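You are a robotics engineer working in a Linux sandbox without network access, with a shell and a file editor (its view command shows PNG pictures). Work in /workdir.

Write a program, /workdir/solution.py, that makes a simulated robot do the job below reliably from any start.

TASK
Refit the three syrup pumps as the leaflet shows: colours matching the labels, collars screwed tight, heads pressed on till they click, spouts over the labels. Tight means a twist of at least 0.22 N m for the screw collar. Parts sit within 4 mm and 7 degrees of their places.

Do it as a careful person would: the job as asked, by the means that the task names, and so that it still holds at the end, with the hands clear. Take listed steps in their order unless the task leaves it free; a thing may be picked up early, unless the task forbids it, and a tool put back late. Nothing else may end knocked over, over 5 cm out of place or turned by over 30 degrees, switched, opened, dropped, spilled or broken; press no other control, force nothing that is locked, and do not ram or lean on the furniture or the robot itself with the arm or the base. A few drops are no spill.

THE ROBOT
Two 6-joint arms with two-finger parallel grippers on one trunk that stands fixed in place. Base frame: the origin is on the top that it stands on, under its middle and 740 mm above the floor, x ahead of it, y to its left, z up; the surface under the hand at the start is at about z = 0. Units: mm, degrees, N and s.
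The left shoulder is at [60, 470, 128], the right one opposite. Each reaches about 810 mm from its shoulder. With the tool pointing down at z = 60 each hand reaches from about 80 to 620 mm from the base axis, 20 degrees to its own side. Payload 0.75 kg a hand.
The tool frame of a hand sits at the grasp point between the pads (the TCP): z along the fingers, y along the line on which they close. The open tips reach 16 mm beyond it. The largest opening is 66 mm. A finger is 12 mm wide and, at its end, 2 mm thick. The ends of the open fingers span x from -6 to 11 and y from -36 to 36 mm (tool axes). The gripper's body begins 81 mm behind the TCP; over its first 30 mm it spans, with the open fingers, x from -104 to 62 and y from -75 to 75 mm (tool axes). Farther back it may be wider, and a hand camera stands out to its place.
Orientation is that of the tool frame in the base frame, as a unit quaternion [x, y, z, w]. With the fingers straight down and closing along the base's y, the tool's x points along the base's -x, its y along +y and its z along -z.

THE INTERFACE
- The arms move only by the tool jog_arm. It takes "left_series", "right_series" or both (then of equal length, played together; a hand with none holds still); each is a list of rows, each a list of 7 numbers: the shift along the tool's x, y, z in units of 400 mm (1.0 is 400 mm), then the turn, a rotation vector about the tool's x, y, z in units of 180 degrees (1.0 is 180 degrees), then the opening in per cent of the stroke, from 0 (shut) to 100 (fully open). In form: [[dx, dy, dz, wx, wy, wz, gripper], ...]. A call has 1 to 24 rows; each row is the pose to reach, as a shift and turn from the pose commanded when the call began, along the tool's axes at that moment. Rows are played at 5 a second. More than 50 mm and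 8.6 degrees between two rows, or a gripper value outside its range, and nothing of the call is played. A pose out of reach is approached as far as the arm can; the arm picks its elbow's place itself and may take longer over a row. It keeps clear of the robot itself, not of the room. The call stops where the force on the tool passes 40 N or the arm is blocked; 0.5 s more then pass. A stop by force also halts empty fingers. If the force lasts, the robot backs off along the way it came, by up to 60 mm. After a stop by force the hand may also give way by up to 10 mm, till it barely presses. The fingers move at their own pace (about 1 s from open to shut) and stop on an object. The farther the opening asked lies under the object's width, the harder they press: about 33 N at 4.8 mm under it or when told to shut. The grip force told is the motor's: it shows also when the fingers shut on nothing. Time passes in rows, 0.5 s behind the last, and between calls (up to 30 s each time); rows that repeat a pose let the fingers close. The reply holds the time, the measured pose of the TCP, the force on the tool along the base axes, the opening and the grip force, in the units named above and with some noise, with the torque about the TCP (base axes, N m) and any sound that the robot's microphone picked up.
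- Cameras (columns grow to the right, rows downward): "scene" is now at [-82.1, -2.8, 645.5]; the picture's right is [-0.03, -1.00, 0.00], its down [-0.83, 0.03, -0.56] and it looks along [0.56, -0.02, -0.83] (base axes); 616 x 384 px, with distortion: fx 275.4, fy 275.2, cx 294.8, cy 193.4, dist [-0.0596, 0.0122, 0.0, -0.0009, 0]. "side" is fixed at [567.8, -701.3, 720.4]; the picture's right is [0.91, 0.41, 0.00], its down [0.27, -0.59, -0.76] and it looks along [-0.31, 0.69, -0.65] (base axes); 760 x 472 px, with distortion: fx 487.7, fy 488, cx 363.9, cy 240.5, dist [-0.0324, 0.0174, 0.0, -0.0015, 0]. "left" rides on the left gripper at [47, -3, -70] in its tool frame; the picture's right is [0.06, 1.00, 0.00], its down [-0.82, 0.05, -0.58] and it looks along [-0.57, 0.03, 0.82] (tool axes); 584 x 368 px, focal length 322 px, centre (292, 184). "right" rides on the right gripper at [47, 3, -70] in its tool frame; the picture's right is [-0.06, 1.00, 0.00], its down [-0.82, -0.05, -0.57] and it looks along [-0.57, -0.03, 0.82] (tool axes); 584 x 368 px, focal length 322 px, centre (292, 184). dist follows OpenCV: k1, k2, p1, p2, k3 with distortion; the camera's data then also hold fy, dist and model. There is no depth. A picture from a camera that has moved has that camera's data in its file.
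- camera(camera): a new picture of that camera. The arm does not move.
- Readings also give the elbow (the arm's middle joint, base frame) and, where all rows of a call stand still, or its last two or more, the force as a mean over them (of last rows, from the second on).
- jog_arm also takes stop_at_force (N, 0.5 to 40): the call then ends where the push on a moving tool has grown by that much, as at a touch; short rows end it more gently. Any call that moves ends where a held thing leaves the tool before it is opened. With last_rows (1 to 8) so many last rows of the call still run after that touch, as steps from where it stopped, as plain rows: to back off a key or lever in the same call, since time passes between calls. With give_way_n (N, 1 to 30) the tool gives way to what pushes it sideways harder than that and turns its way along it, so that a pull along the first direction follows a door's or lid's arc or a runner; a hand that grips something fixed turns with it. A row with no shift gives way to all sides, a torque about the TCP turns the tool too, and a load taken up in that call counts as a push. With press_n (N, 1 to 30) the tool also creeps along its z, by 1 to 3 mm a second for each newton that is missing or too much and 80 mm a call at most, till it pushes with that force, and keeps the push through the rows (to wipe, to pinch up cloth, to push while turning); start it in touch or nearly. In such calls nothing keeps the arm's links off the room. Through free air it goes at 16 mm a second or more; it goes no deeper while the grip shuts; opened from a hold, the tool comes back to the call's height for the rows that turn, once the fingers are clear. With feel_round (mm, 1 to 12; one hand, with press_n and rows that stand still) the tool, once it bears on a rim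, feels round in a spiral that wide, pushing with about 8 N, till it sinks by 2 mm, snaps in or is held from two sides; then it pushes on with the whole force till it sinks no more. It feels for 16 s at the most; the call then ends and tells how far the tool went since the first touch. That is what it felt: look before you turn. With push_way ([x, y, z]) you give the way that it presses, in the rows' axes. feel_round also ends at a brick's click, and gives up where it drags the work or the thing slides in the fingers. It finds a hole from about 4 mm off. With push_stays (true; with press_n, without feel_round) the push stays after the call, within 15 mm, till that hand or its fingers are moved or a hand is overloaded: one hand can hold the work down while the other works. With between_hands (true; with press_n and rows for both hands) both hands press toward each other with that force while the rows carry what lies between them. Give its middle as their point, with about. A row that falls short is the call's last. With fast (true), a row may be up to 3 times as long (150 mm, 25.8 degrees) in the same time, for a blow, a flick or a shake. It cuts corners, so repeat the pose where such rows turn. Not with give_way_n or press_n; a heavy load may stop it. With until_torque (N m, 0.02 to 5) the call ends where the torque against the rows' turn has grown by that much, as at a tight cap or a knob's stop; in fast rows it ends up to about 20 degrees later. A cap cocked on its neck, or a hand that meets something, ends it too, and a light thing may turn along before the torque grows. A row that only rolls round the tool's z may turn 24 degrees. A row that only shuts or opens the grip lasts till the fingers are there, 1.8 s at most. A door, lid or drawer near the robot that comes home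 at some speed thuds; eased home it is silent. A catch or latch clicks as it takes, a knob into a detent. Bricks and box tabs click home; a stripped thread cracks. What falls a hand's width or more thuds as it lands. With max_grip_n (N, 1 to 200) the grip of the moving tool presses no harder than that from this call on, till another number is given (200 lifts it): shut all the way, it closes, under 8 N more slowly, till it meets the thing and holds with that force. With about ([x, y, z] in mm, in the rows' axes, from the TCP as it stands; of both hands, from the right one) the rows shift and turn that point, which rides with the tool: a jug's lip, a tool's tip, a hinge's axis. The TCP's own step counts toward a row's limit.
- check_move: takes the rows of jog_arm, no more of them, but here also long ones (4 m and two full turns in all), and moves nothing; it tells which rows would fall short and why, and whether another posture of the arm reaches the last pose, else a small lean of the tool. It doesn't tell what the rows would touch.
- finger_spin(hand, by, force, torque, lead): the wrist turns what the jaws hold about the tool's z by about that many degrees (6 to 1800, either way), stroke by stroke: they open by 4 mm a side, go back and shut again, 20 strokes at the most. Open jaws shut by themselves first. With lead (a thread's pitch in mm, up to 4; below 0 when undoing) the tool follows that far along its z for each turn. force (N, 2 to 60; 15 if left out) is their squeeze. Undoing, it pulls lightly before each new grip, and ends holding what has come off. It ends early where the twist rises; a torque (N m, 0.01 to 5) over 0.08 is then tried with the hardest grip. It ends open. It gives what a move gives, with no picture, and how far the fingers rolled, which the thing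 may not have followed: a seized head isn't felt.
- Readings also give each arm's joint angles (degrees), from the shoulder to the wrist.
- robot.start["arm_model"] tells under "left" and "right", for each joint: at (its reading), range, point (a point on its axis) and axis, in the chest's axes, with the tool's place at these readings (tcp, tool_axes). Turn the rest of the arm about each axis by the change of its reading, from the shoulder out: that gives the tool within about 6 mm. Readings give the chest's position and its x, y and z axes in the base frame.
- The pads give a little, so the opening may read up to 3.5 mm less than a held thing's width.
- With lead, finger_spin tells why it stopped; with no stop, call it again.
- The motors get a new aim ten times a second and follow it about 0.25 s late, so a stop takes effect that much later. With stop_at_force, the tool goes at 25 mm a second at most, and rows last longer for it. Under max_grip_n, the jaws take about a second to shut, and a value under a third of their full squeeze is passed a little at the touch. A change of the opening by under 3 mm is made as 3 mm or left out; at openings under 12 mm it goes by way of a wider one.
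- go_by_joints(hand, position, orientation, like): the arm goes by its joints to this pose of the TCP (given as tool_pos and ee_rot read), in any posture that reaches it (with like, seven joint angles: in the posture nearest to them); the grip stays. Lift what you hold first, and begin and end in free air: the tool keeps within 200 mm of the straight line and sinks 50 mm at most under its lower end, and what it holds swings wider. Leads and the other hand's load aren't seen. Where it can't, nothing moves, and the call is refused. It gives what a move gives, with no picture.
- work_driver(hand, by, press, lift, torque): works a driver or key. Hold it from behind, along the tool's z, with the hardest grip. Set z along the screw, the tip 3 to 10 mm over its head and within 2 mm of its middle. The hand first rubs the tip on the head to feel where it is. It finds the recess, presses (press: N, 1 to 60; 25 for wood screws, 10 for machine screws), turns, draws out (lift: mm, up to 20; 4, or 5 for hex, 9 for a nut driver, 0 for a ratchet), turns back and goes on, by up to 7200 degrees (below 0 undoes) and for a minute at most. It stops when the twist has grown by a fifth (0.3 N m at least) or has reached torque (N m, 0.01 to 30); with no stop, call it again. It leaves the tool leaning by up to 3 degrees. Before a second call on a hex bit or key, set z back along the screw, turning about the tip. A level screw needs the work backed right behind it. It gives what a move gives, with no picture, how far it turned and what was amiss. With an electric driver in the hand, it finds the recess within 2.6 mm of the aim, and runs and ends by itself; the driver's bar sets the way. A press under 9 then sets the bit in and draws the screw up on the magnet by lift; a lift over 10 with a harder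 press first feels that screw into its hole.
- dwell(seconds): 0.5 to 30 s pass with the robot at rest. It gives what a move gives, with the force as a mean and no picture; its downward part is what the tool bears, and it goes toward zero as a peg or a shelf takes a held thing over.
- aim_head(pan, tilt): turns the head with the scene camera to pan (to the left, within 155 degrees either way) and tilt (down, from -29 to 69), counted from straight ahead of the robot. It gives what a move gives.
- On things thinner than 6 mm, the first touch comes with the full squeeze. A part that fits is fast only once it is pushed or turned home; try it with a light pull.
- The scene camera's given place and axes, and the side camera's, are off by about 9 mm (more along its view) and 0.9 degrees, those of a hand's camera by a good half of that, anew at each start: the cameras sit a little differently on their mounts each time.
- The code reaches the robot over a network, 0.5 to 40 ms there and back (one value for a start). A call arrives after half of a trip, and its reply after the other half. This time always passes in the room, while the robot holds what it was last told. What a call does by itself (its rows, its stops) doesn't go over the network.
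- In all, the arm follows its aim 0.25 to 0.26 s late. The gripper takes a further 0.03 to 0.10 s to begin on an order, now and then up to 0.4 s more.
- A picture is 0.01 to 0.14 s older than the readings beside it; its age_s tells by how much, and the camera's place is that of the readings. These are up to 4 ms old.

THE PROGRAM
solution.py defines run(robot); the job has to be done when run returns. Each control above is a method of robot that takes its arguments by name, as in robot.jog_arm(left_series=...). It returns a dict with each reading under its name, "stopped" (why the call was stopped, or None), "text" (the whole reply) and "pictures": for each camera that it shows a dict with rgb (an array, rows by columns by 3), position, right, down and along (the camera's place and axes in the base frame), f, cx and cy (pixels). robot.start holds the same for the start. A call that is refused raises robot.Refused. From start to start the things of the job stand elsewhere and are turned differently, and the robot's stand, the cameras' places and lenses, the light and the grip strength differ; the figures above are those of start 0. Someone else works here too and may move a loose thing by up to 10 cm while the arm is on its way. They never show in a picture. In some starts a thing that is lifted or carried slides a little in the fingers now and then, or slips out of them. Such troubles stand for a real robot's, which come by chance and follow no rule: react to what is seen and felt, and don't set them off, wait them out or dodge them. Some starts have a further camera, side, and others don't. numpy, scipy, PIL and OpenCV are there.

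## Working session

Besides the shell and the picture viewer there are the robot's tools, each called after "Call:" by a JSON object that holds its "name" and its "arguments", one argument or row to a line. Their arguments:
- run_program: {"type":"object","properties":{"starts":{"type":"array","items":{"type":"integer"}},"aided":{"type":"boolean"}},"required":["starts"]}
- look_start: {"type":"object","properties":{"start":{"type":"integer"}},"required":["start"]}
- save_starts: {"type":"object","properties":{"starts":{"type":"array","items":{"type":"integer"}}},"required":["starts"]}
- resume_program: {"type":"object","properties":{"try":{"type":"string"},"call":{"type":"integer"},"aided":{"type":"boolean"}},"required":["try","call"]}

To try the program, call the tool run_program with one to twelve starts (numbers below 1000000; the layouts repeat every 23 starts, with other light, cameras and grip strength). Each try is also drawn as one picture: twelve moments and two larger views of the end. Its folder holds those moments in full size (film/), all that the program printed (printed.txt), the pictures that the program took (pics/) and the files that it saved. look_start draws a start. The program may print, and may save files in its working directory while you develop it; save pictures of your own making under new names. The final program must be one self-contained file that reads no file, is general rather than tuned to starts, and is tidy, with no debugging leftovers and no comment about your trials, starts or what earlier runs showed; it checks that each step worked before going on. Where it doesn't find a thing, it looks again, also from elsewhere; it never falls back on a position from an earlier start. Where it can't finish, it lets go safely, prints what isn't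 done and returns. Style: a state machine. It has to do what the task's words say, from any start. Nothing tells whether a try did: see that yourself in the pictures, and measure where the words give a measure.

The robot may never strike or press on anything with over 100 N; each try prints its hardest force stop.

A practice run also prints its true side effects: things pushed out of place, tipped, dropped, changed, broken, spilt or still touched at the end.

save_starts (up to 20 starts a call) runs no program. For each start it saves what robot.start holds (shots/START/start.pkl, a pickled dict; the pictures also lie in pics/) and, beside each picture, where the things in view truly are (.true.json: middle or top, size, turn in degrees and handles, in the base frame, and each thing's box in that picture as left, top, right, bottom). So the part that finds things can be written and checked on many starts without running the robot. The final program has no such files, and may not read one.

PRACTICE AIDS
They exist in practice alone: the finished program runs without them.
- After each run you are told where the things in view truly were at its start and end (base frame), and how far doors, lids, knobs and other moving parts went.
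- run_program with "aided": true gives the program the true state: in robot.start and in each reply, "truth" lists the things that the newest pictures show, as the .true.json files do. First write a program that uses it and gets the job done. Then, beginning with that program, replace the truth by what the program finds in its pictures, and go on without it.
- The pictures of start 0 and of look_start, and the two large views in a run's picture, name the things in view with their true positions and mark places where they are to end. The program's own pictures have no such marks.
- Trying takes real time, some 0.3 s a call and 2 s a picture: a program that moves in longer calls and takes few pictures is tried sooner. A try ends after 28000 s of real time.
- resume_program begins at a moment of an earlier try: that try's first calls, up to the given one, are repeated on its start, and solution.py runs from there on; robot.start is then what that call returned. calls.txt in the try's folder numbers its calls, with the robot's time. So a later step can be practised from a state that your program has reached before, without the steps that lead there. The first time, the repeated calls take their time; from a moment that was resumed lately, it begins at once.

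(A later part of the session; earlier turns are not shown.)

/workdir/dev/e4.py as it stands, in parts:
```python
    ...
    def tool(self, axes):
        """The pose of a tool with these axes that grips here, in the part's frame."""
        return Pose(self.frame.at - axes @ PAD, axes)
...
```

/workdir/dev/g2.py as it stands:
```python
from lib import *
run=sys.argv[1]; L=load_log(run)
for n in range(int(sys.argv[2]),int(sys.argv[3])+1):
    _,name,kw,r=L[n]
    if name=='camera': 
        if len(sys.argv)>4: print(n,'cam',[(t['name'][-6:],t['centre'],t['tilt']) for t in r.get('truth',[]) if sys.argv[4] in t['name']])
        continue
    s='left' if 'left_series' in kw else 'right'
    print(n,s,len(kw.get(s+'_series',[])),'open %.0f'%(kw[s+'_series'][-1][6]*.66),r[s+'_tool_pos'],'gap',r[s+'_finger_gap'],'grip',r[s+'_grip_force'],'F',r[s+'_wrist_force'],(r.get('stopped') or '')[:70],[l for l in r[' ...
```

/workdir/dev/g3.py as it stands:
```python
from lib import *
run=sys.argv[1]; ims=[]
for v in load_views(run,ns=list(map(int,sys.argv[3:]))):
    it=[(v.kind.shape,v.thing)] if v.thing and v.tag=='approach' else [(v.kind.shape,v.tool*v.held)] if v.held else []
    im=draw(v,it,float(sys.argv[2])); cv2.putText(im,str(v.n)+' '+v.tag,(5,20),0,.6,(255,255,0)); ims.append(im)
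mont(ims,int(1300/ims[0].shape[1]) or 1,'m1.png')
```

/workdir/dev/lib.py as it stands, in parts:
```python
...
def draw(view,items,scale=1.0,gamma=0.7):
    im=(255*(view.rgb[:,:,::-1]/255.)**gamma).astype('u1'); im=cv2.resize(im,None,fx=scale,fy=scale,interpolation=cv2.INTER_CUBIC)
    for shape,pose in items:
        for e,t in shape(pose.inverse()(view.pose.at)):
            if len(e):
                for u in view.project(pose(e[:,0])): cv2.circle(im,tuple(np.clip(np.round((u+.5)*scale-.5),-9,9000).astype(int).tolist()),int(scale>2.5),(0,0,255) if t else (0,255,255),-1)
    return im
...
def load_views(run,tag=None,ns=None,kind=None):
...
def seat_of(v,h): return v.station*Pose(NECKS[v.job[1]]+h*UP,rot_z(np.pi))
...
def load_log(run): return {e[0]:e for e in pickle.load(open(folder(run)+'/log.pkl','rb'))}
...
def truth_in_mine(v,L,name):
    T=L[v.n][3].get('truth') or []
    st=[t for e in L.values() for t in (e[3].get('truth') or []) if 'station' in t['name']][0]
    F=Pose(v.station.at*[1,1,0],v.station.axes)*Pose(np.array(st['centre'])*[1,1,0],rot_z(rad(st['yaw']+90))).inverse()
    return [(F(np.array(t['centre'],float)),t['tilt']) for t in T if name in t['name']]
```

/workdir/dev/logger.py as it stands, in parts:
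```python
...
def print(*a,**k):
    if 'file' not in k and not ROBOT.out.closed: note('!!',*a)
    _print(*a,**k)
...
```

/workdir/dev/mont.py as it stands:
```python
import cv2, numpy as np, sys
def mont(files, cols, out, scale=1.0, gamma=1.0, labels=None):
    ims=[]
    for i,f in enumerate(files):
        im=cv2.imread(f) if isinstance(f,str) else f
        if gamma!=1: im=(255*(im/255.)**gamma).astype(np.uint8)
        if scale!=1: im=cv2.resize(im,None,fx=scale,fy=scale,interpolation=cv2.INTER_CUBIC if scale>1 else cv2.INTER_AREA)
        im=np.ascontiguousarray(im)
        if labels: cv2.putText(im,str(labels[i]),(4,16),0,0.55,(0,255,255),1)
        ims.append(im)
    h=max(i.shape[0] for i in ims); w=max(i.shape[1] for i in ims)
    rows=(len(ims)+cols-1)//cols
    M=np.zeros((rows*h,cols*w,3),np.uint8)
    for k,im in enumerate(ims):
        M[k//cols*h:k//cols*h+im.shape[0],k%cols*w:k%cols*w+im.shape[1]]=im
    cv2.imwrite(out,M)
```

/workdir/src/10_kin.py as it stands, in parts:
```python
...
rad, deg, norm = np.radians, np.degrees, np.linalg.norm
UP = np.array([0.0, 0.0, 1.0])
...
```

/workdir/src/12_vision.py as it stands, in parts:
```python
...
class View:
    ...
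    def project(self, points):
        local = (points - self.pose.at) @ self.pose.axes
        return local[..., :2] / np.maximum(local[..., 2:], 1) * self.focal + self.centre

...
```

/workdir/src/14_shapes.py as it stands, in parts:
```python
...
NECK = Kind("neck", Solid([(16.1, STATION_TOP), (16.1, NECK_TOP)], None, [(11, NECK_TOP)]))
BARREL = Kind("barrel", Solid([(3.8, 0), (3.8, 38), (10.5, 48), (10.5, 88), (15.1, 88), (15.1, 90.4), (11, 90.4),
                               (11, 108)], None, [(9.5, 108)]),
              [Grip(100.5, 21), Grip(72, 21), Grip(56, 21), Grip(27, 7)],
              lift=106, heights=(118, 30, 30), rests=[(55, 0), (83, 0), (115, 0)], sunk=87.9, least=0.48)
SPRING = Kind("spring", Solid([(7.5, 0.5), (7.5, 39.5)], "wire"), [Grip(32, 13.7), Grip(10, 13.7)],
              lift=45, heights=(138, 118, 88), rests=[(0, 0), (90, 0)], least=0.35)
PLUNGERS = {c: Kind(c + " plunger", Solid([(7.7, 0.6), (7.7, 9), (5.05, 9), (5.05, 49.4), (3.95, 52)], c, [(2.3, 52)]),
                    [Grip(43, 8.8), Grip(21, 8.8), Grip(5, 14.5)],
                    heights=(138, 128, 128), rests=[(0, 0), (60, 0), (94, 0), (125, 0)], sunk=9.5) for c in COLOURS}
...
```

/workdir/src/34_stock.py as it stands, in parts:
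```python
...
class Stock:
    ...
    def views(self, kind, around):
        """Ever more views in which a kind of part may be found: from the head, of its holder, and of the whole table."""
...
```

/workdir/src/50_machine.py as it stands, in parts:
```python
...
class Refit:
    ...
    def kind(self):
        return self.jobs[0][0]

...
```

View /workdir/runs/023_start25/film.png

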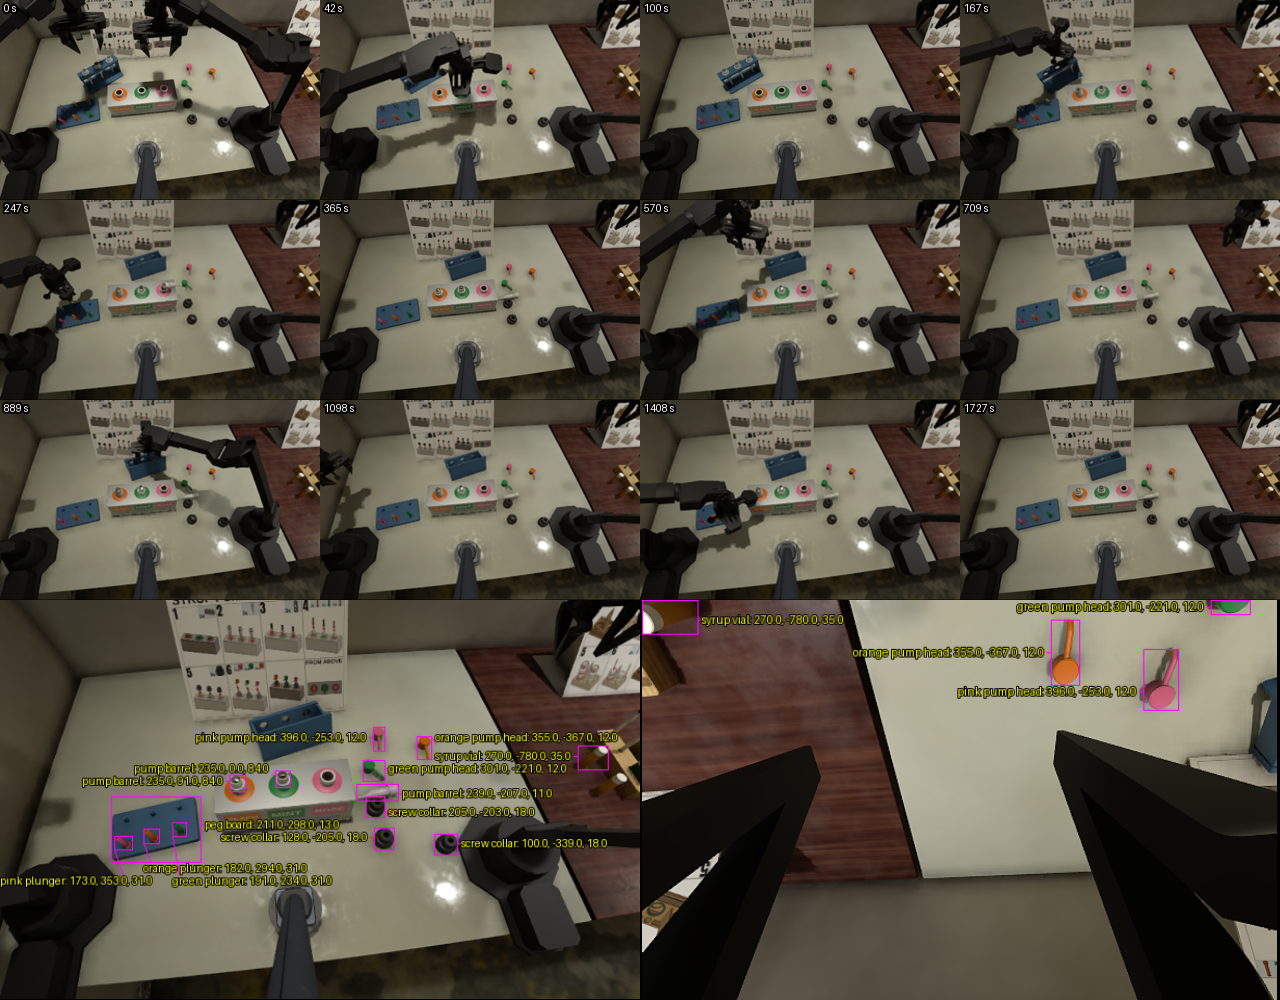

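```bash
cd /workdir/dev && python3 g2.py 023_start25 109 122 stand; python3 g3.py 023_start25 1.05 111 113 117 120; cp m1.png m2.png; W=170 ./nt 023_start29 100 140 | head -50
```

```text
109 cam []
110 left 10 open 39 [407.5, 148.4, 164.8] gap 39.1 grip 0.1 F [2.3, -2.3, 0.7]  []
111 cam [(' stand', [394.0, 192.0, 50.0], 0)]
112 left 4 open 39 [416.3, 144.7, 137.5] gap 39.1 grip 0.1 F [-0.6, -0.9, 0.5]  []
113 cam [(' stand', [394.0, 192.0, 50.0], 0)]
114 left 5 open 39 [423.5, 143.2, 124.2] gap 39.1 grip 0.0 F [-1.7, 1.5, -0.2]  []
115 left 3 open 0 [424.4, 143.2, 124.9] gap 21.4 grip 20.2 F [-1.5, 1.4, 0.0]  []
116 left 9 open 0 [422.7, 144.7, 164.2] gap 21.4 grip 20.8 F [-0.5, -0.3, -4.9]  []
117 cam [(' stand', [396.0, 189.0, 64.0], 8)]
118 left 10 open 0 [424.4, 143.2, 230.8] gap 21.4 grip 21.0 F [-0.1, 0.4, -5.2]  []
119 left 11 open 0 [163.6, -19.6, 271.4] gap 22.3 grip 21.0 F [2.8, 5.0, -3.6]  []
120 cam [(' stand', [236.0, 22.0, 162.0], 62)]
121 left 20 open 0 [303.1, 431.6, 341.0] gap 21.0 grip 21.1 F [1.3, -0.3, 0.8]  []
122 left 3 open 0 [285.1, 468.3, 349.9] gap 21.0 grip 21.2 F [1.2, 0.1, 0.5]  []
100 held 0.65 0.74 [ 0.   0.  -0.1] [-0. -0.  0.]
100 guide 0.78 85 0.77 [-0.3 -0.1 -0. ]
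103 mouth [-0.2  0.5  3.6] [-0.3 -0.1 -0. ]
104 in 81 [-0.3  0.3 81.4] [ 1.3 -4.1  1.7] None
105 in -2 [-0.7  1.3  2.7] [-2.2  2.1 -1. ] STOP
108 station 128 0.90 [-0.2 -0.3 -0.2  0.   0.   0.3]
108 mouth seen 0.79 25.35
108 sits [ 0.   0.  -0.2  0.   0.   0. ]
108 plan barrel pink [431.6 252.1  12. ] 4.46 left [  0.    0.  100.5] [ 0.3  0.3 -0.9] None
110 holder stand 25 0.76 [ 0.6 -0.9 -0.2]
110 sighted 0.55 0.73 [-0.9  1.7  1.8  0.   0.  -0. ]
112 second 0.73 [-0.3  0.2  0.4  0.   0.  -0. ]
113 == pick
114 gripped 20.90 [-1.   0.9  5. ]
116 holder stand 1 0.05 [-1. -3.  0.]
118 !! pick: the stand has come up with the barrel
118 == recover
120 plan barrel pink [430.4 253.9  14.2] 3.92 left [  0.    0.  100.5] [ 0.3  0.3 -0.9] None
122 holder stand 29 0.78 [ 3.  -2.6 -0.1]
122 sighted 0.74 0.78 [ 3.  -3.2 -0.2  0.   0.  -0. ]
124 second 0.73 [-0.5  0.2  0.1  0.   0.   0.3]
125 == pick
126 gripped 20.90 [-0.7  1.6  5. ]
128 holder stand 11 0.69 [-0.7  0.2 -0. ]
131 held 0.64 0.61 [-0.6  0.4  1.3] [-0.1  0.1  0. ]
131 station 74 0.83 [-0.3  0.9  1.   0.   0.   0. ]
131 guide 0.89 111 0.77 [-0.1 -0.2 -0.2]
133 held 0.68 0.75 [ 1.1  0.3 -0.3] [-0.1  0.7  0.2]
133 guide 0.00 0 0.00 [-3. -3.  0.]
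135 mouth [-0.  -0.7  5.2] [-0.1 -0.2 -0. ]
136 in 81 [ 0.3 -0.3 81.8] [ 1.  -5.4  1.2] None
137 in -2 [-0.2 -1.5 -0.1] [-0.4  1.7  4.7] None
140 station 76 0.94 [-0.3 -0.4 -0.9  0.   0.  -0.1]
140 mouth seen 0.73 50.69
140 sits [ 0.  -1.   0.5  0.   0.   0. ]
140 == search
```

View /workdir/dev/m2.png

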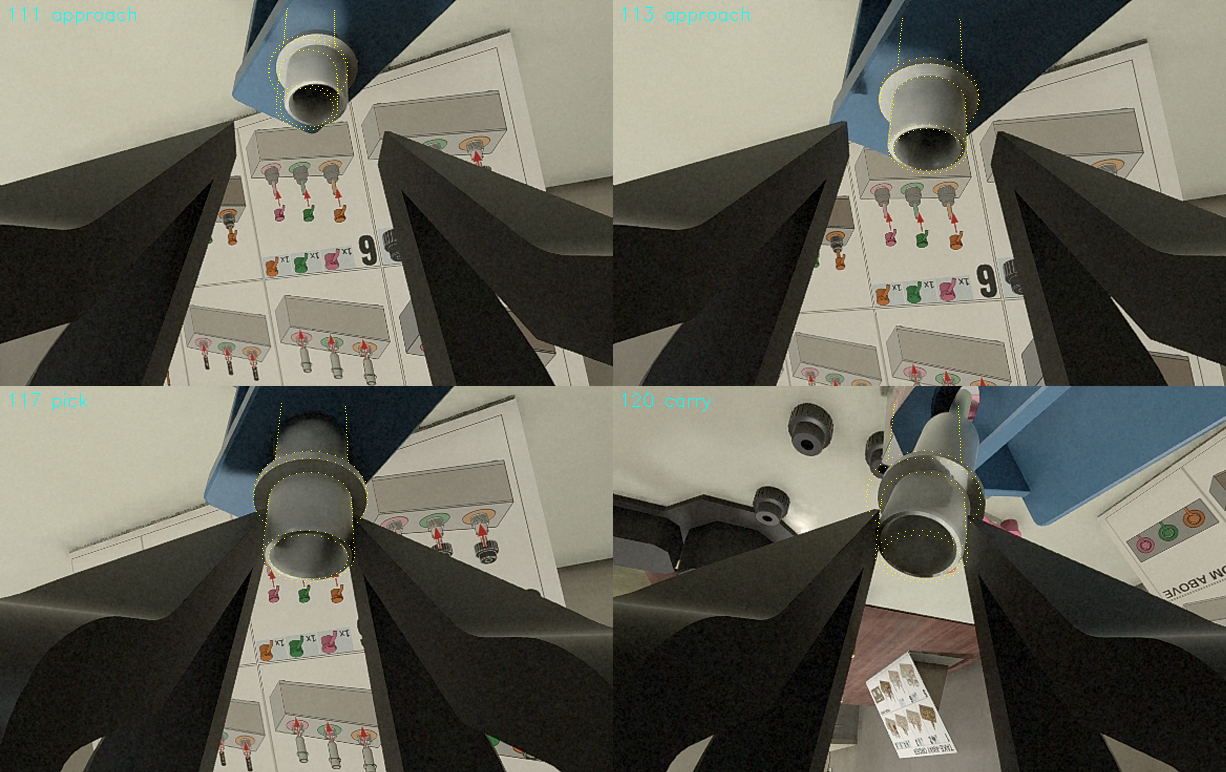

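```bash
cd /workdir && W=150 dev/nt 023_start23 150 266; 
```

```text
150 station 122 0.94 [-0.3  0.4  0.5  0.   0.  -0.1]
150 mouth seen 0.75 16.36
150 coils 0.72
150 sits [0. 0. 0. 0. 0. 0.]
150 plan spring green [125.7 166.3  13. ] 0.15 left [ 0.  0. 32.] [-0. -0. -1.] None
152 holder board 31 0.79 [-0.   1.7 -0.2]
152 sighted 0.62 0.60 [-2.6  1.6  0.   0.   0.   0. ]
154 second 0.61 [ 0.5 -0.6 -0.   0.   0.  -0. ]
155 == pick
156 gripped 13.70 [-0.4 -0.7  5. ]
159 held 0.46 0.48 [-8.4  0.2 -1.3] [ -0.4 -11.8  -1.1]
159 station 75 0.74 [-0.1 -0.5 -0.5  0.   0.  -0.5]
159 guide 0.39 120 0.65 [-0.9 -0.9  0. ]
161 held 0.52 0.51 [-1.1 -0.  -1. ] [-0.  -2.5 -0.3]
161 guide 0.62 93 0.65 [-1.   1.7 -0. ]
161 !! insert: the left arm can't reach along a line
161 == recover
164 held 0.62 0.51 [-0.  -0.1  0. ] [0.1 0.  0. ]
164 station 221 0.97 [-0.1  0.2  0.3  0.   0.   0.6]
164 guide 0.83 125 0.60 [-0.4 -0.4  0.2]
166 held 0.58 0.63 [0.8 0.1 0.2] [-0.   1.8 -0. ]
166 guide 0.46 80 0.62 [-1.7 -0.3  0.1]
168 mouth [0.2 0.1 4.5] [-1.7 -0.3  0. ]
169 in 13 [-0.3 -0.5 21. ] [ 2.  -3.2  2.2] None
171 held 0.47 0.54 [-0.8  0.4 -0.1] [-0.3 -1.  -0.6]
171 guide 0.36 75 0.61 [-2.3 -0.1  0.1]
173 mouth [0.7 0.  4.7] [-1.7 -0.3  0. ]
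174 in 13 [ 0.5 -0.1 20.8] [ 2.6 -2.4  4.6] None
176 held 0.46 0.45 [-0.5  0.1 -0. ] [-0.2 -0.6 -0.1]
176 guide 0.42 70 0.57 [-1.8  0.3  0. ]
178 mouth [1.1 0.2 5.1] [-1.8  0.3  0. ]
179 in 13 [ 1.6 -0.6 20.6] [ 1.7 -1.9  5.7] None
181 held 0.47 0.51 [ 0.8 -0.2  0.2] [ 0.5  1.2 -0.2]
181 guide 0.42 72 0.57 [-1.2  0.6  0.1]
183 mouth [-1.5  0.3  4.1] [-1.2  0.6  0. ]
184 in 13 [-2.  -0.4 21. ] [ 2.7 -2.4  5. ] None
186 held 0.49 0.44 [-0.5  0.  -0. ] [-0.  -0.4 -0. ]
186 guide 0.41 69 0.66 [-2.2 -0.3  0.1]
188 mouth [0.2 2.1 3.8] [-2.2 -0.3  0. ]
189 in 13 [ 0.6  1.8 20.8] [ 0.6 -3.1  4.8] None
191 held 0.50 0.58 [ 0.8 -0.1  0.2] [ 0.3  0.9 -0.1]
191 guide 0.36 63 0.55 [-1.6 -0.3  0. ]
193 mouth [ 0.4 -1.4  3. ] [-2.2 -0.3  0. ]
194 in 13 [-0.2 -1.8 21. ] [ 2.2 -3.8  4. ] None
196 held 0.50 0.46 [-0.7  0.  -0.1] [-0.  -0.8 -0. ]
196 guide 0.40 72 0.63 [-2.1 -0.2  0.1]
198 mouth [3.1 0.2 4.2] [-2.2 -0.3  0. ]
199 in 13 [ 2.9  0.6 20.1] [ 1.1 -3.5  4.6] None
201 held 0.52 0.61 [0.  0.3 0. ] [-0.4 -0.2 -0.1]
201 guide 0.51 92 0.68 [-1.5  0.6  0.1]
203 mouth [-2.7 -0.8  4.1] [-1.5  0.6  0. ]
204 in 13 [-3.  -0.9 21. ] [ 1.9 -1.7  4.8] None
205 !! insert: the spring doesn't go in
205 == recover
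209 held 0.54 0.49 [ 0.8 -0.2  0.2] [ 0.2  1.  -0. ]
209 station 220 0.96 [ 0.4  0.3  0.1  0.   0.  -0. ]
209 guide 0.81 129 0.63 [-0.7  0.1  0.1]
211 held 0.59 0.67 [-0.8 -0.1 -0.2] [ 0.2 -1.1  0.3]
211 guide 0.46 78 0.59 [-2.5  0.   0. ]
214 mouth [ 0.7 -0.6  7.7] [-2.5  0.   0. ]
215 in 13 [ 0.3  0.  20.6] [ 1.1 -1.9  5.7] None
217 held 0.49 0.42 [ 1.  -0.1  0.3] [ 0.1  2.  -0. ]
217 guide 0.38 63 0.53 [-2.   0.2  0. ]
218 mouth [ 0.1 -0.6  3.7] [-2.5  0.   0. ]
219 in 13 [ 0.6  0.  20.3] [ 2.6 -1.9  4.3] None
221 held 0.50 0.60 [ 0.  -0.1  0. ] [ 0.2 -0.2  0. ]
221 guide 0.35 65 0.60 [-1.5  0.7  0. ]
224 mouth [1.2 0.7 4.8] [-2.5  0.   0. ]
225 in 13 [ 1.8  0.4 20.1] [ 0.5 -2.2  4.6] None
227 held 0.58 0.53 [-0.4  0.1 -0. ] [-0.2 -0.7 -0.1]
227 guide 0.38 74 0.53 [-2.8 -0.1 -0. ]
229 mouth [-0.8  0.1  4.8] [-2.5  0.   0. ]
230 in 13 [-2.3 -0.1 20.5] [ 1.4 -2.8  5.5] None
232 held 0.59 0.56 [-0.7  0.1 -0.1] [-0.2 -0.9 -0.1]
232 guide 0.39 63 0.57 [-2. -1. -0.]
233 mouth [-0.4  1.7  3.1] [-2.5  0.   0. ]
234 in 13 [-0.4  2.  20.4] [ 0.5 -2.3  4.3] None
236 held 0.56 0.63 [-0.1 -0.1  0. ] [ 0.2 -0.2  0. ]
236 guide 0.42 79 0.61 [-1.9  0.4  0. ]
237 mouth [-0.5 -1.8  4. ] [-1.9  0.4  0. ]
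238 in 13 [-0.4 -2.1 20.4] [ 1.9 -3.1  4.1] None
240 held 0.53 0.50 [-8.1  0.4 -2.9] [  0.1 -13.6  -1.4]
240 guide 0.45 64 0.61 [-1.   1.1  0.1]
242 mouth [3.1 0.1 3.2] [-1.   1.1  0. ]
243 in 13 [ 3.3 -0.1 19. ] [ 1.  -3.8  4.4] None
245 held 0.79 0.58 [-5.3 -0.  -3.2] [ 0.2 -9.1 -0.7]
245 guide 0.28 30 0.53 [-2.2  0.2 -0. ]
248 mouth [-1.8  0.6  4. ] [-1.   1.1  0. ]
249 in 13 [-2.9 -0.  13.7] [ 2.5 -4.   0.3] None
250 in -2 [-7.7 -2.2 -0.8] [-1.  -0.1  3. ] None
251 >> heard: thud
253 station 177 0.90 [-0.4  0.2  0.2  0.   0.  -0. ]
253 mouth seen 0.87 12.07
253 coils 0.18
255 station 151 0.94 [-0.1 -0.2 -0.2  0.   0.  -0.1]
255 mouth seen 0.78 13.86
255 coils 0.21
260 station 167 0.98 [ 0.3 -0.  -0.   0.   0.   0. ]
260 mouth seen 0.80 19.39
260 coils 0.20
265 station 159 0.92 [-0.2 -0.1  0.3  0.   0.  -0. ]
265 mouth seen 0.61 20.19
265 coils 0.22
265 !! check: the spring isn't on the green pump
265 == recover
```

```bash
cd /workdir && W=150 dev/nt 023_start24 130 222; 
```

```text
130 station 64 0.88 [ 0.3 -0.3 -0.8  0.   0.  -0.2]
130 mouth seen 0.63 46.22
130 sits [ 1.  -1.  -0.2  0.   0.   0. ]
130 == search
133 see stand 0.89 0.98 [426.5 166.9  -0.2] -70.68
133 see board 0.80 0.96 [261.5 311.2  -0.6] -90.85
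133 see collar 0.63 0.82 [ 204.8 -226.8   -0.1] 0.00
133 see collar 0.62 0.79 [  85.3 -198.7   -0.1] 0.00
133 see collar 0.64 0.83 [  96.5 -323.6   -0.2] -0.00
133 spout 0.36
133 see orange head 0.72 0.83 [ 439.1 -317.3   -0.4] 178.00
133 spout 0.03
133 see green head 0.84 0.88 [376.5 -78.6  -0.1] -161.51
133 spout 0.51
133 see pink head 0.74 0.92 [ 353.3 -240.1   -0.1] -136.91
135 see board 0.97 0.93 [261.3 311.8  -0.3] 89.34
135 slots []
135 slots [('spring', 0.59), ('spring', 0.4), ('spring', 0.54), ('spring', 0.57), ('spring', 0.55), ('spring', 0.42), ('pink plunger', 0.66)]
135 plan spring orange [288.3 313.5  13. ] 0.01 left [ 0.  0. 32.] [-0. -0. -1.] None
137 holder board 29 0.78 [ 0.  -0.2  0.3]
137 sighted 0.60 0.52 [ 2.5 -1.6  0.   0.   0.   0. ]
139 second 0.56 [ 0.1  0.1  0.   0.   0.  -0. ]
140 == pick
141 gripped 14.00 [ 0.6 -1.  -0.1]
144 held 0.40 0.28 [-1.1  0.3 -0.8] [-0.2  1.3 -0. ]
144 station 73 0.89 [ 0.1 -0.4 -1.1  0.   0.  -0.5]
144 guide 0.73 132 0.71 [ 0.6 -0.8  0. ]
146 held 0.31 0.42 [ 0.2  0.  -0. ] [ 0.3 -0.6  0.2]
146 guide 0.41 82 0.49 [-1.3  2.3  0. ]
147 mouth [-0.2  0.8  4.8] [-1.3  2.3  0. ]
148 in 13 [-0.4  0.7 21.1] [-0.2  0.1  1. ] STOP
150 held 0.41 0.46 [-1.  0.  0.] [-0.2 -1.9 -0.3]
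150 guide 0.42 88 0.55 [-1.2  2.3  0. ]
153 mouth [0.3 0.5 1.3] [-1.2  2.3  0. ]
154 in 13 [ 0.  -1.  20.5] [-0.3  0.3  0.3] STOP
156 held 0.46 0.46 [ 2.  -0.1  0. ] [0.  3.7 0.2]
156 guide 0.41 81 0.51 [-1.5  2.3  0.1]
157 mouth [ 0.1 -1.2  2. ] [-1.5  2.3  0. ]
158 in 13 [ 0.9 -2.9 20. ] [-0.1 -0.8  5.7] None
160 held 0.36 0.40 [-0.2  0.2  0.1] [-0.3 -0.4 -0.1]
160 guide 0.37 79 0.49 [-1.6  2.8 -0.1]
162 mouth [-0.3  2.   3. ] [-1.5  2.3  0. ]
163 in 13 [-0.7  1.4 20.6] [-0.9 -0.2  0.2] STOP
165 held 0.50 0.39 [-3.2  0.2  0.1] [-0.1 -5.6  0.1]
165 guide 0.37 94 0.58 [-1.6  3.2 -0. ]
168 mouth [ 2.5 -0.6  3. ] [-1.5  2.3  0. ]
169 in 13 [ 1.8  1.7 20.7] [-0.8  2.3 -0.9] STOP
171 held 0.46 0.35 [-0.7  0.1 -0. ] [-0.2 -1.3 -0.2]
171 guide 0.34 104 0.63 [-1.6  2.3 -0. ]
173 mouth [-2.3 -1.1  3.6] [-1.5  2.3  0. ]
174 in 13 [-2.9  2.3 21. ] [-1.2  2.3 -1.1] STOP
176 held 0.46 0.39 [0.7 0.2 0.1] [-0.4  2.   0.4]
176 guide 0.43 103 0.64 [-1.5  1.8  0.1]
178 mouth [ 1.2 -2.4  2.5] [-1.5  1.8  0. ]
179 in 13 [ 1.2 -4.3 18.9] [ 1.9 -1.5  4.4] None
181 held 0.44 0.42 [ 3.5  0.  -0.7] [ 0.   6.4 -0.2]
181 guide 0.43 111 0.68 [-1.2  2.4 -0. ]
183 mouth [-0.7  3.1  3.9] [-1.2  2.4 -0. ]
184 in 13 [-1.6  4.7 21.6] [-1.4  0.9 -1. ] STOP
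185 !! insert: the spring doesn't go in
185 == recover
188 held 0.51 0.38 [-4.8  0.1  0. ] [-0.4 -7.6 -1.1]
188 station 79 0.92 [-0.1 -0.4  0.1  0.   0.  -0. ]
188 guide 0.81 135 0.73 [-0.6 -0.1  0.1]
190 held 0.52 0.39 [ 1.2 -0.1  0.1] [ 0.3  0.1 -0. ]
190 guide 0.43 104 0.63 [-1.4  2.   0.1]
192 mouth [0.4 0.6 4.1] [-1.4  2.   0. ]
193 in 13 [-1.5  1.5 20.3] [-0.6  1.5  0.9] STOP
195 held 0.54 0.43 [-2.2  0.1 -0.1] [-0.1 -2.  -0.1]
195 guide 0.42 102 0.61 [-1.3  2.5  0.1]
198 mouth [ 0.3 -0.6  4.4] [-1.3  2.5  0. ]
199 in 13 [ 0.1  1.6 19.7] [-0.4  0.8 -0.5] STOP
201 held 0.45 0.43 [-0.6 -0.1 -0. ] [ 0.3 -0.9  0.2]
201 guide 0.43 105 0.66 [-1.5  2.9 -0.1]
202 mouth [ 1.5 -1.5  3.6] [-1.5  2.9 -0. ]
203 in 13 [-0.1  0.8 20.5] [-2.   2.6 -1.4] STOP
205 held 0.49 0.48 [-1.9 -0.1 -0.3] [ 0.2 -3.   0.8]
205 guide 0.41 83 0.49 [-0.5  3.2 -0. ]
207 mouth [-0.4  0.8  5.1] [-0.5  3.2 -0. ]
208 in 13 [-0.5  1.5 11.5] [-0.5 -1.   0.3] None
209 in -2 [-3.7  5.1  3.8] [-1.3  2.4 -0.8] STOP
210 >> heard: thud
212 station 172 0.98 [0.5 0.4 0.3 0.  0.  0.3]
212 mouth seen 0.52 9.86
212 coils 0.28
214 station 178 0.93 [ 0.   0.  -0.1  0.   0.   0. ]
214 mouth seen 0.69 14.33
214 coils 0.25
217 station 159 0.95 [-0.4  0.   0.4  0.   0.  -0.2]
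217 mouth seen 0.72 20.00
217 coils 0.31
220 station 124 0.89 [0.3 0.1 0.4 0.  0.  0. ]
220 mouth seen 0.71 20.26
220 coils 0.32
220 !! check: the spring isn't on the orange pump
220 == recover
222 plan spring orange [291.  369.5  13. ] 0.01 left [ 0.  0. 32.] [-0. -0. -1.] None
```

```bash
cd /workdir/dev && cat lib.py | head -70; cat > g6.py <<'EOF'
from lib import *
# g6 RUN SCALE N... : zoomed views with held part and the guide at its nominal seat
run=sys.argv[1]; ims=[]
for v in load_views(run,ns=list(map(int,sys.argv[3:]))):
    g={'barrel':NECK}.get(v.kind.name,PLUNGERS[v.colour] if v.kind.shape.spout else BARREL)
    seat=seat_of(v,g.seat)
    it=[(g.seated,seat)]+([(v.kind.shape,v.tool*v.held)] if v.held else [])
    s=float(sys.argv[2])
    for items in ([],it):
        im=draw(v,items,s); c=v.project(seat(g.shape.height*UP))*s; h=210
        x,y=int(np.clip(c[0]-h,0,im.shape[1]-2*h)),int(np.clip(c[1]-h+40,0,im.shape[0]-2*h))
        im=im[y:y+2*h,x:x+2*h].copy(); cv2.putText(im,str(v.n)+' '+v.tag,(5,20),0,.6,(255,255,0)); ims.append(im)
mont(ims,4,'m1.png')
EOF
```

```text
import glob,pickle,json,sys,time,os,re
for _f in sorted(glob.glob('/workdir/src/*.py')): exec(open(_f).read())
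from mont import mont
np.set_printoptions(precision=2,suppress=True,linewidth=200)
def note(*a): print(*['%.2f'%x if isinstance(x,(float,np.floating)) else x for x in a])
def enter(*a): pass
def held_log(*a): pass
KINDS={k.name:k for k in (BARREL,SPRING,COLLAR,*PLUNGERS.values(),*HEADS.values())}
def draw(view,items,scale=1.0,gamma=0.7):
    im=(255*(view.rgb[:,:,::-1]/255.)**gamma).astype('u1'); im=cv2.resize(im,None,fx=scale,fy=scale,interpolation=cv2.INTER_CUBIC)
    for shape,pose in items:
        for e,t in shape(pose.inverse()(view.pose.at)):
            if len(e):
                for u in view.project(pose(e[:,0])): cv2.circle(im,tuple(np.clip(np.round((u+.5)*scale-.5),-9,9000).astype(int).tolist()),int(scale>2.5),(0,0,255) if t else (0,255,255),-1)
    return im
def crop(im,view,p,scale,w=150,h=None):
    h=h or w; u=((view.project(np.array(p,float))+.5)*scale).astype(int)
    im=cv2.copyMakeBorder(im,h,h,w,w,cv2.BORDER_CONSTANT); u=np.clip(u,0,[im.shape[1]-2*w,im.shape[0]-2*h])
    return im[u[1]:u[1]+2*h,u[0]:u[0]+2*w]
def folder(run):
    run=str(run); return sorted(glob.glob('/workdir/runs/'+(run if '_' in run else '%03d_*'%int(run))))[0]
def load_views(run,tag=None,ns=None,kind=None):
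    out=[]; F=folder(run)
    files=sorted(glob.glob(F+'/pics/*.png'),key=lambda f:int(os.path.basename(f).split('_')[0]))
    files=files[len(files)-sum(e[1]=='camera' for e in pickle.load(open(F+'/log.pkl','rb'))):]
    for d in pickle.load(open(F+'/views.pkl','rb')):
        if tag is not None and d['tag'] not in tag.split(): continue
        if ns is not None and d['n'] not in ns: continue
        if kind is not None and not (d['job'] and kind in d['job'][0]): continue
        f=files[d['pic']-1]; assert d['side'] in f
        at,ax=d['pose']; v=View(dict(rgb=cv2.imread(f)[:,:,::-1],position=at,right=ax[:,0],down=ax[:,1],along=ax[:,2],f=d['focal'][0],cx=d['centre'][0]+.5,cy=d['centre'][1]+.5))
        v.gap=d['gap']; v.n=d['n']; v.tag=d['tag']; v.side=d['side']; v.job=d['job']; v.kind=KINDS[d['job'][0]] if d['job'] else None; v.run=os.path.basename(F)
        for k in('tool','held','station','thing'): setattr(v,k,d[k] and Pose(*d[k]))
        for sg in(1,-1): v.hide(v.tool((FINGER_HULL+[0,v.gap/2,0])*[1,sg,1]))
        out.append(v)
    return out
def seat_of(v,h): return v.station*Pose(NECKS[v.job[1]]+h*UP,rot_z(np.pi))
def plot(x,ys,lo,hi,title='',w=250,h=160,xt=5,yt=.2):
    im=np.full((h,w,3),255,'u1'); X=lambda v:((v-x[0])/(x[-1]-x[0])*(w-1)).astype(int); Y=lambda v:((hi-np.array(v))/(hi-lo)*(h-1)).astype(int)
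    for t in np.arange(np.ceil(x[0]/xt)*xt,x[-1],xt): im[:,X(t)]=120 if abs(t)<1e-6 else 225
    for t in np.arange(np.ceil(lo/yt)*yt,hi,yt): im[min(Y(t),h-1)]=120 if abs(t)<1e-6 else 225
    for y,c in zip(ys,[(200,0,0),(0,0,220),(0,150,0),(0,150,200),(150,0,150)]*9): cv2.polylines(im,[np.c_[X(x),Y(y)].astype(np.int32)],False,c)
    cv2.putText(im,title,(3,13),0,.45,(0,0,0)); im[-1]=im[:,-1]=0
    return im
def load_log(run): return {e[0]:e for e in pickle.load(open(folder(run)+'/log.pkl','rb'))}
class FakeRobot:
    class Refused(Exception): pass
    def __init__(s,k=0): s.start=pickle.load(open(f'/workdir/shots/{k}/start.pkl','rb'))
NAMED={}
for _k in(NECK,BARREL,SPRING,COLLAR,*PLUNGERS.values(),*HEADS.values()):
    NAMED[_k.name]=_k
    for _a in('shape','stored','seated'): NAMED[_k.name+'.'+_a]=getattr(_k,_a)
NAMED.update(stand=STAND,board=BOARD)
class _U(pickle.Unpickler):
    def persistent_load(s,p): return FakeRobot() if p=='ROBOT' else None if p=='NONE' else NAMED[p[2:]] if p[0]=='N' else globals()[p[2:]]
def load_state(run,n):
    F=folder(run); n=max(k for k in(int(re.findall(r'state(\d+)',f)[0]) for f in glob.glob(F+'/state*.pkl')) if k<=n)
    m=_U(open(F+f'/state{n}.pkl','rb')).load()
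    for a in m.cell.arms: a.lens=View(m.robot.start['pictures'][a.side])
    return m
def truth_in_mine(v,L,name):
    T=L[v.n][3].get('truth') or []
    st=[t for e in L.values() for t in (e[3].get('truth') or []) if 'station' in t['name']][0]
    F=Pose(v.station.at*[1,1,0],v.station.axes)*Pose(np.array(st['centre'])*[1,1,0],rot_z(rad(st['yaw']+90))).inverse()
    return [(F(np.array(t['centre'],float)),t['tilt']) for t in T if name in t['name']]
```

```bash
cd /workdir/dev && sed -i 's/PLUNGERS\[v.colour\]/PLUNGERS[v.job[1]]/; s/h=210/h=160/' g6.py && python3 g6.py 023_start24 3 144 146 150 156 && cp m1.png m2.png && python3 g6.py 023_start23 3 164 166 171 186; python3 - <<'EOF'
import cv2,numpy as np
a=cv2.imread('m2.png');b=cv2.imread('m1.png');cv2.imwrite('m1.png',np.vstack([a,b]))
EOF
python3 g2.py 023_start24 144 150 barrel;  python3 g2.py 023_start23 164 172 barrel
```

```text
144 cam [('barrel', [236.0, 90.0, 84.0], 0), ('barrel', [235.0, 1.0, 84.0], 0), ('barrel', [235.0, -90.0, 84.0], 0)]
145 left 4 open 0 [237.7, 89.2, 191.9] gap 14.0 grip 28.1 F [0.2, -0.6, 0.6]  []
146 cam [('barrel', [236.0, 90.0, 84.0], 0), ('barrel', [235.0, 1.0, 84.0], 0), ('barrel', [235.0, -90.0, 84.0], 0)]
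147 left 4 open 0 [235.6, 94.3, 183.4] gap 14.0 grip 28.1 F [1.8, -2.6, 0.9]  []
148 left 3 open 0 [235.3, 94.1, 179.7] gap 14.0 grip 28.1 F [-0.2, 0.1, 1.0] stopped in row 3 (left hand): the force on the tool changed by as much []
149 left 4 open 0 [234.8, 94.3, 191.1] gap 14.0 grip 27.5 F [-1.5, 2.1, -0.5]  []
150 cam [('barrel', [235.0, 91.0, 84.0], 0), ('barrel', [235.0, 1.0, 84.0], 0), ('barrel', [235.0, -90.0, 84.0], 0)]
164 cam [('barrel', [234.0, 90.0, 84.0], 0), ('barrel', [234.0, 0.0, 84.0], 0), ('barrel', [234.0, -90.0, 84.0], 0)]
165 left 4 open 0 [236.3, -6.9, 181.3] gap 13.7 grip 33.1 F [-0.1, 0.0, 1.0]  []
166 cam [('barrel', [234.0, 90.0, 84.0], 0), ('barrel', [234.0, 0.0, 84.0], 0), ('barrel', [234.0, -90.0, 84.0], 0)]
167 left 3 open 0 [236.2, -6.4, 175.2] gap 13.7 grip 32.9 F [2.3, -3.9, 1.4]  []
168 left 2 open 0 [234.4, -6.3, 174.8] gap 13.7 grip 32.9 F [2.3, -3.8, 0.5]  []
169 left 3 open 0 [233.8, -6.5, 171.3] gap 13.7 grip 32.8 F [2.0, -3.2, 2.2]  []
170 left 4 open 0 [233.3, -6.4, 177.0] gap 13.7 grip 32.9 F [-2.1, 3.9, -1.2]  []
171 cam [('barrel', [234.0, 90.0, 84.0], 0), ('barrel', [234.0, 0.0, 84.0], 0), ('barrel', [234.0, -90.0, 84.0], 0)]
172 left 2 open 0 [232.3, -7.8, 173.6] gap 13.7 grip 33.0 F [1.7, -4.2, 0.4]  []
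```

View /workdir/dev/m1.png

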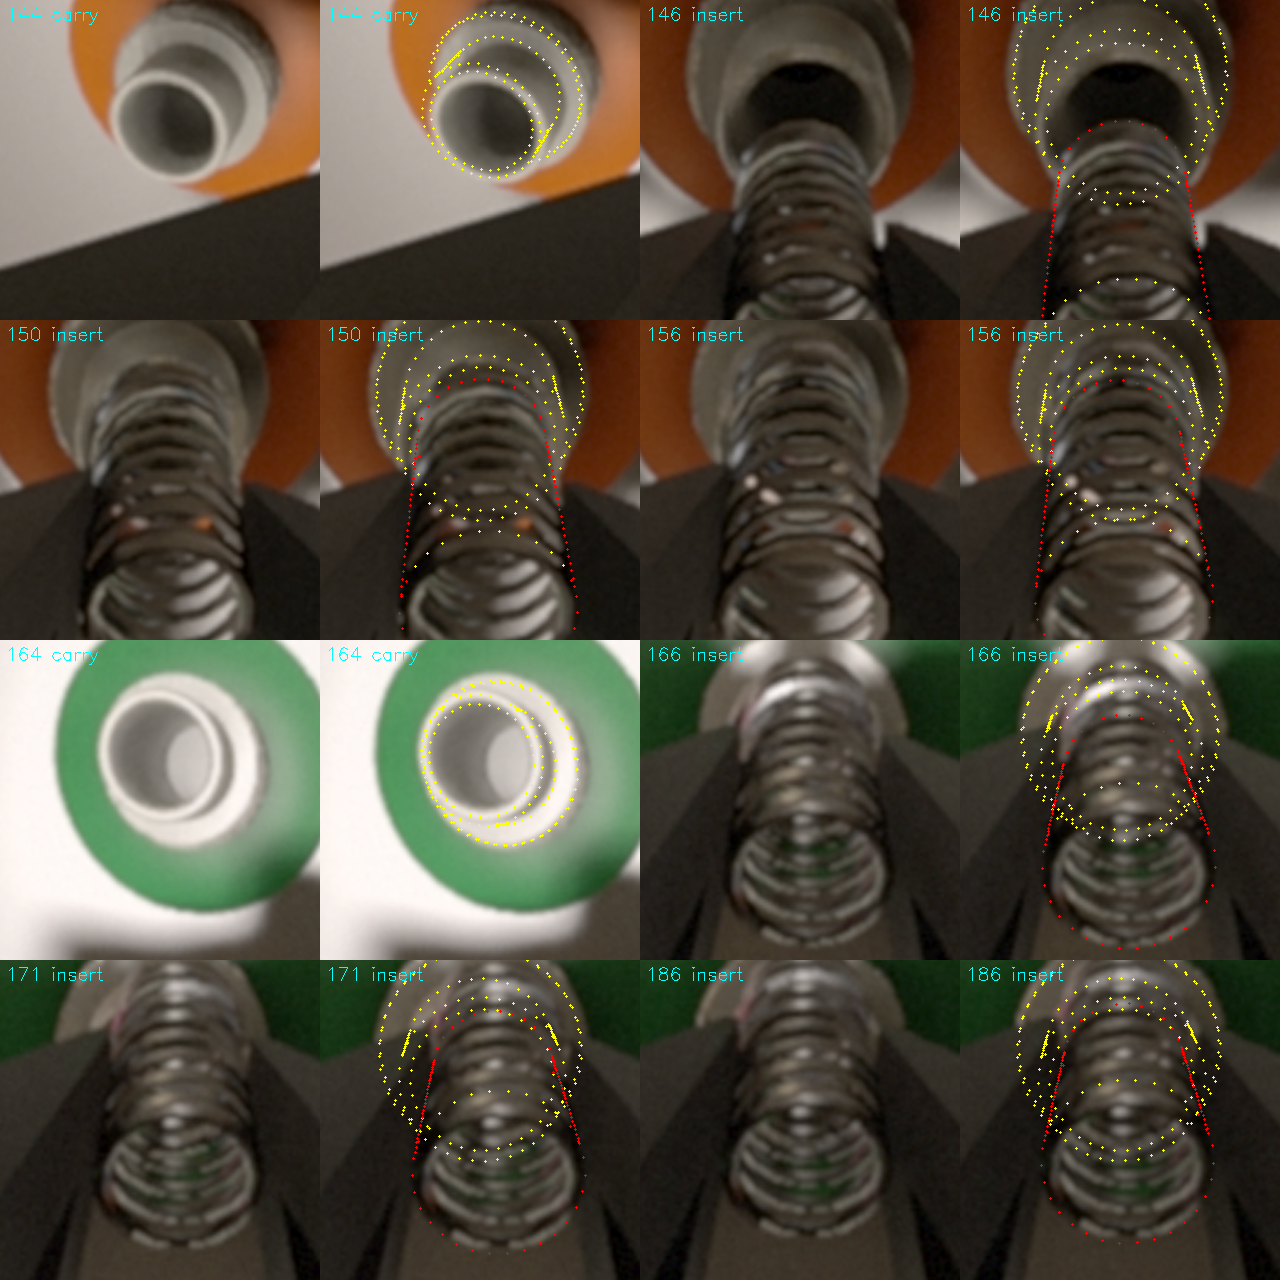

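```bash
cd /workdir/dev && cat > s1.py <<'EOF'
from lib import *
out=[]
for F in sorted(glob.glob('/workdir/runs/02[123]_*')):
    run=os.path.basename(F)
    if not os.path.exists(F+'/views.pkl'): continue
    try: V=load_views(run,'carry insert',kind='spring'); L=load_log(run)
    except Exception as e: print(run,e); continue
    if not any(e[3].get('truth') for e in L.values()): continue
    for v in V:
        if not v.held: continue
        p=v.tool*v.held; T=truth_in_mine(v,L,'spring'); B=truth_in_mine(v,L,'barrel')
        if not T: continue
        c=p(SPRING.shape.middle); t=min(T,key=lambda t:norm(t[0]-c))
        if norm(t[0]-c)>25: continue
        v.true=t; v.tones={}
        out.append(dict(run=run,n=v.n,tag=v.tag,true=t,err=(t[0]-c)@v.tool.axes,tilt=deg(np.arccos(p.axes[2,2])),job=v.job))
pickle.dump(out,open('s1.pkl','wb'))
last=None
for o in out:
    key=(o['run'],o['job'])
    if key!=last: print('\n'+o['run'][1:3]+o['run'][9:],o['job'][1][0],end=' '); k=0
    last=key; k+=1
    if k<5: print('|',o['n'],o['tag'][0],'%.1f %.1f'%tuple(o['err'][[0,2]]),'t%d/%d'%(o['tilt'],o['true'][1]),end=' ')
EOF
python3 s1.py
```

```text
2110 o | 187 c 0.4 -0.2 t1/1 | 189 i 1.2 -0.2 t0/0 
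2110 g | 226 c -0.2 -0.2 t0/1 | 228 i 1.6 0.4 t0/1 
216 o | 145 c -2.3 0.0 t0/1 | 147 i -0.6 1.4 t0/1 
216 g | 164 c -1.8 -1.0 t1/1 | 166 i -1.3 2.2 t0/1 
216 p | 255 c 1.2 -2.7 t0/2 | 257 i 1.4 -2.2 t0/0 
219 o | 300 c 0.2 0.2 t0/1 | 302 i 0.9 -0.8 t0/3 
219 g | 345 c -0.1 -0.8 t0/1 | 347 i 0.3 0.3 t0/2 | 353 i -1.4 -0.0 t0/7 
219 p | 426 c -0.5 1.8 t1/1 | 428 i 1.7 1.5 t0/1 | 434 i 0.4 1.4 t1/1 
2212 o | 147 c 1.1 0.1 t0/0 | 149 i 0.8 -0.5 t0/0 
2212 g | 167 c 0.4 0.3 t0/1 | 169 i 0.1 0.9 t0/1 
2212 p | 185 c 0.4 -0.8 t1/1 | 187 i 2.0 -0.5 t0/1 
2213 o | 146 c 0.1 0.0 t1/1 | 148 i 0.1 1.9 t0/2 
2213 g | 164 c 1.0 0.2 t0/1 | 166 i -0.6 0.7 t0/2 
2213 p | 183 c 1.0 -0.3 t0/0 | 185 i 2.2 -0.8 t0/2 
2214 o | 143 c 1.2 -0.5 t0/0 | 145 i 1.1 0.0 t0/0 
2214 g | 160 c -0.4 -0.7 t0/0 | 162 i 1.6 0.2 t0/0 
2214 p | 179 c 0.9 -0.6 t1/1 | 181 i 1.6 -0.4 t0/2 
2215 o | 146 c 1.3 0.6 t0/0 | 148 i 0.6 -0.1 t0/0 
2215 g | 167 c 0.9 1.5 t1/1 | 169 i 0.1 1.7 t0/1 
2215 p | 185 c 1.4 0.2 t1/1 | 187 i 2.3 0.1 t0/0 
2216 o | 146 c -0.1 -0.3 t0/1 | 148 i 0.5 -0.6 t0/3 
2216 g | 163 c -0.8 -0.5 t0/1 | 165 i 0.4 -0.2 t0/1 
2216 p | 189 c 0.6 -0.9 t0/1 | 191 i 1.9 -0.6 t0/2 
2217 o | 170 c -0.4 0.2 t0/1 | 172 i 1.7 0.3 t0/1 
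2217 g | 196 c 0.1 -0.1 t0/1 | 198 i 1.0 0.6 t0/1 
2217 p | 260 c -0.1 1.9 t0/1 | 262 i 0.8 1.0 t0/2 
2318 o | 145 c 1.5 0.6 t0/1 | 147 i -0.3 -0.4 t0/0 
2318 g | 162 c 0.0 0.1 t0/1 | 164 i 0.5 0.1 t0/1 
2318 p | 179 c 0.8 -0.3 t0/1 | 181 i 1.4 -0.0 t0/2 
2319 o | 141 c 0.8 -0.9 t0/1 | 143 i 0.6 0.2 t0/2 
2319 g | 159 c -0.3 -0.4 t0/1 | 161 i 1.1 -0.3 t0/3 
2319 p | 180 c 0.6 -0.7 t1/1 | 182 i 2.9 -2.0 t0/0 
2321 o | 141 c 1.5 -0.4 t0/0 | 143 i 0.6 0.4 t0/1 
2321 g | 160 c 0.8 -0.2 t0/1 | 162 i 1.2 -0.3 t0/0 
2321 p | 177 c -0.0 0.4 t1/1 | 179 i 1.2 0.9 t0/0 
2323 o | 141 c -2.0 0.4 t0/1 | 143 i -0.0 0.9 t0/1 
2323 g | 159 c -0.8 -0.1 t0/1 | 161 i 2.6 -0.0 t0/12 | 164 c 2.8 1.6 t0/14 | 166 i 2.3 1.4 t0/14 
2324 o | 144 c 0.3 -0.5 t0/1 | 146 i 1.6 0.3 t0/1 | 150 i 1.8 -0.5 t1/6 | 156 i 2.6 -0.3 t0/13 
2324 g | 249 c 0.1 -0.5 t0/0 | 251 i -1.7 -0.1 t0/3 
2325 o | 150 c 0.3 -0.3 t0/1 | 152 i 1.1 -0.3 t0/1 
2325 g | 169 c 0.0 0.2 t0/1 | 171 i 0.9 0.8 t0/0 
2325 p | 186 c -0.5 0.3 t0/1 | 188 i 2.2 -0.4 t0/1 | 193 i 2.4 -1.4 t0/4 | 198 i 2.8 -1.7 t1/6 
2326 o | 143 c 1.3 0.2 t0/0 | 145 i 0.3 -0.3 t0/1 
2326 g | 162 c 0.3 -0.3 t0/1 | 164 i 1.6 -0.4 t0/0 
2326 p | 181 c 0.4 -0.2 t0/1 | 183 i 1.7 -0.4 t0/2 
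2327 o | 143 c 1.5 -0.8 t0/0 | 145 i 0.1 -0.6 t0/0 | 150 i 0.8 -0.0 t0/6 | 155 i -1.2 0.9 t0/6 
2327 g | 172 c -3.2 -0.6 t0/1 | 174 i 0.4 1.0 t0/4 
2327 p | 190 c 0.1 -0.6 t1/1 | 192 i 1.6 0.2 t0/1 | 198 i 2.4 0.0 t1/6 | 203 i 2.5 -0.9 t1/5 
2328 o | 143 c 0.9 0.5 t0/0 | 145 i 0.3 -0.3 t0/2 
2328 g | 162 c -0.6 0.2 t0/1 | 164 i 1.0 0.5 t0/1 
2328 p | 181 c -0.3 0.4 t0/1 | 183 i 1.4 0.6 t0/2 
2329 o | 154 c 1.1 -0.6 t0/0 | 156 i 0.4 0.8 t0/3 
2329 g | 172 c -0.1 0.0 t0/1 | 174 i -0.1 0.3 t0/1 
2329 p | 191 c 1.1 -0.3 t1/2 | 193 i 1.7 0.3 t0/1 
2336 o | 143 c 1.3 -0.3 t0/1 | 145 i 0.6 -0.2 t0/1 
2336 g | 162 c 0.6 0.2 t0/0 | 164 i 0.9 1.6 t0/0 
2336 p | 180 c -0.3 -0.3 t0/1 | 182 i 1.4 -0.0 t0/2 | 188 i 1.9 -0.9 t0/3 
2339 o | 145 c 1.3 -0.6 t0/0 | 147 i 0.2 0.1 t0/4 
2339 g | 162 c -0.1 -1.1 t0/1 | 164 i 0.2 -0.9 t0/2 
2339 p | 179 c -0.1 -1.3 t0/0 | 181 i 2.5 -1.8 t0/1 
```

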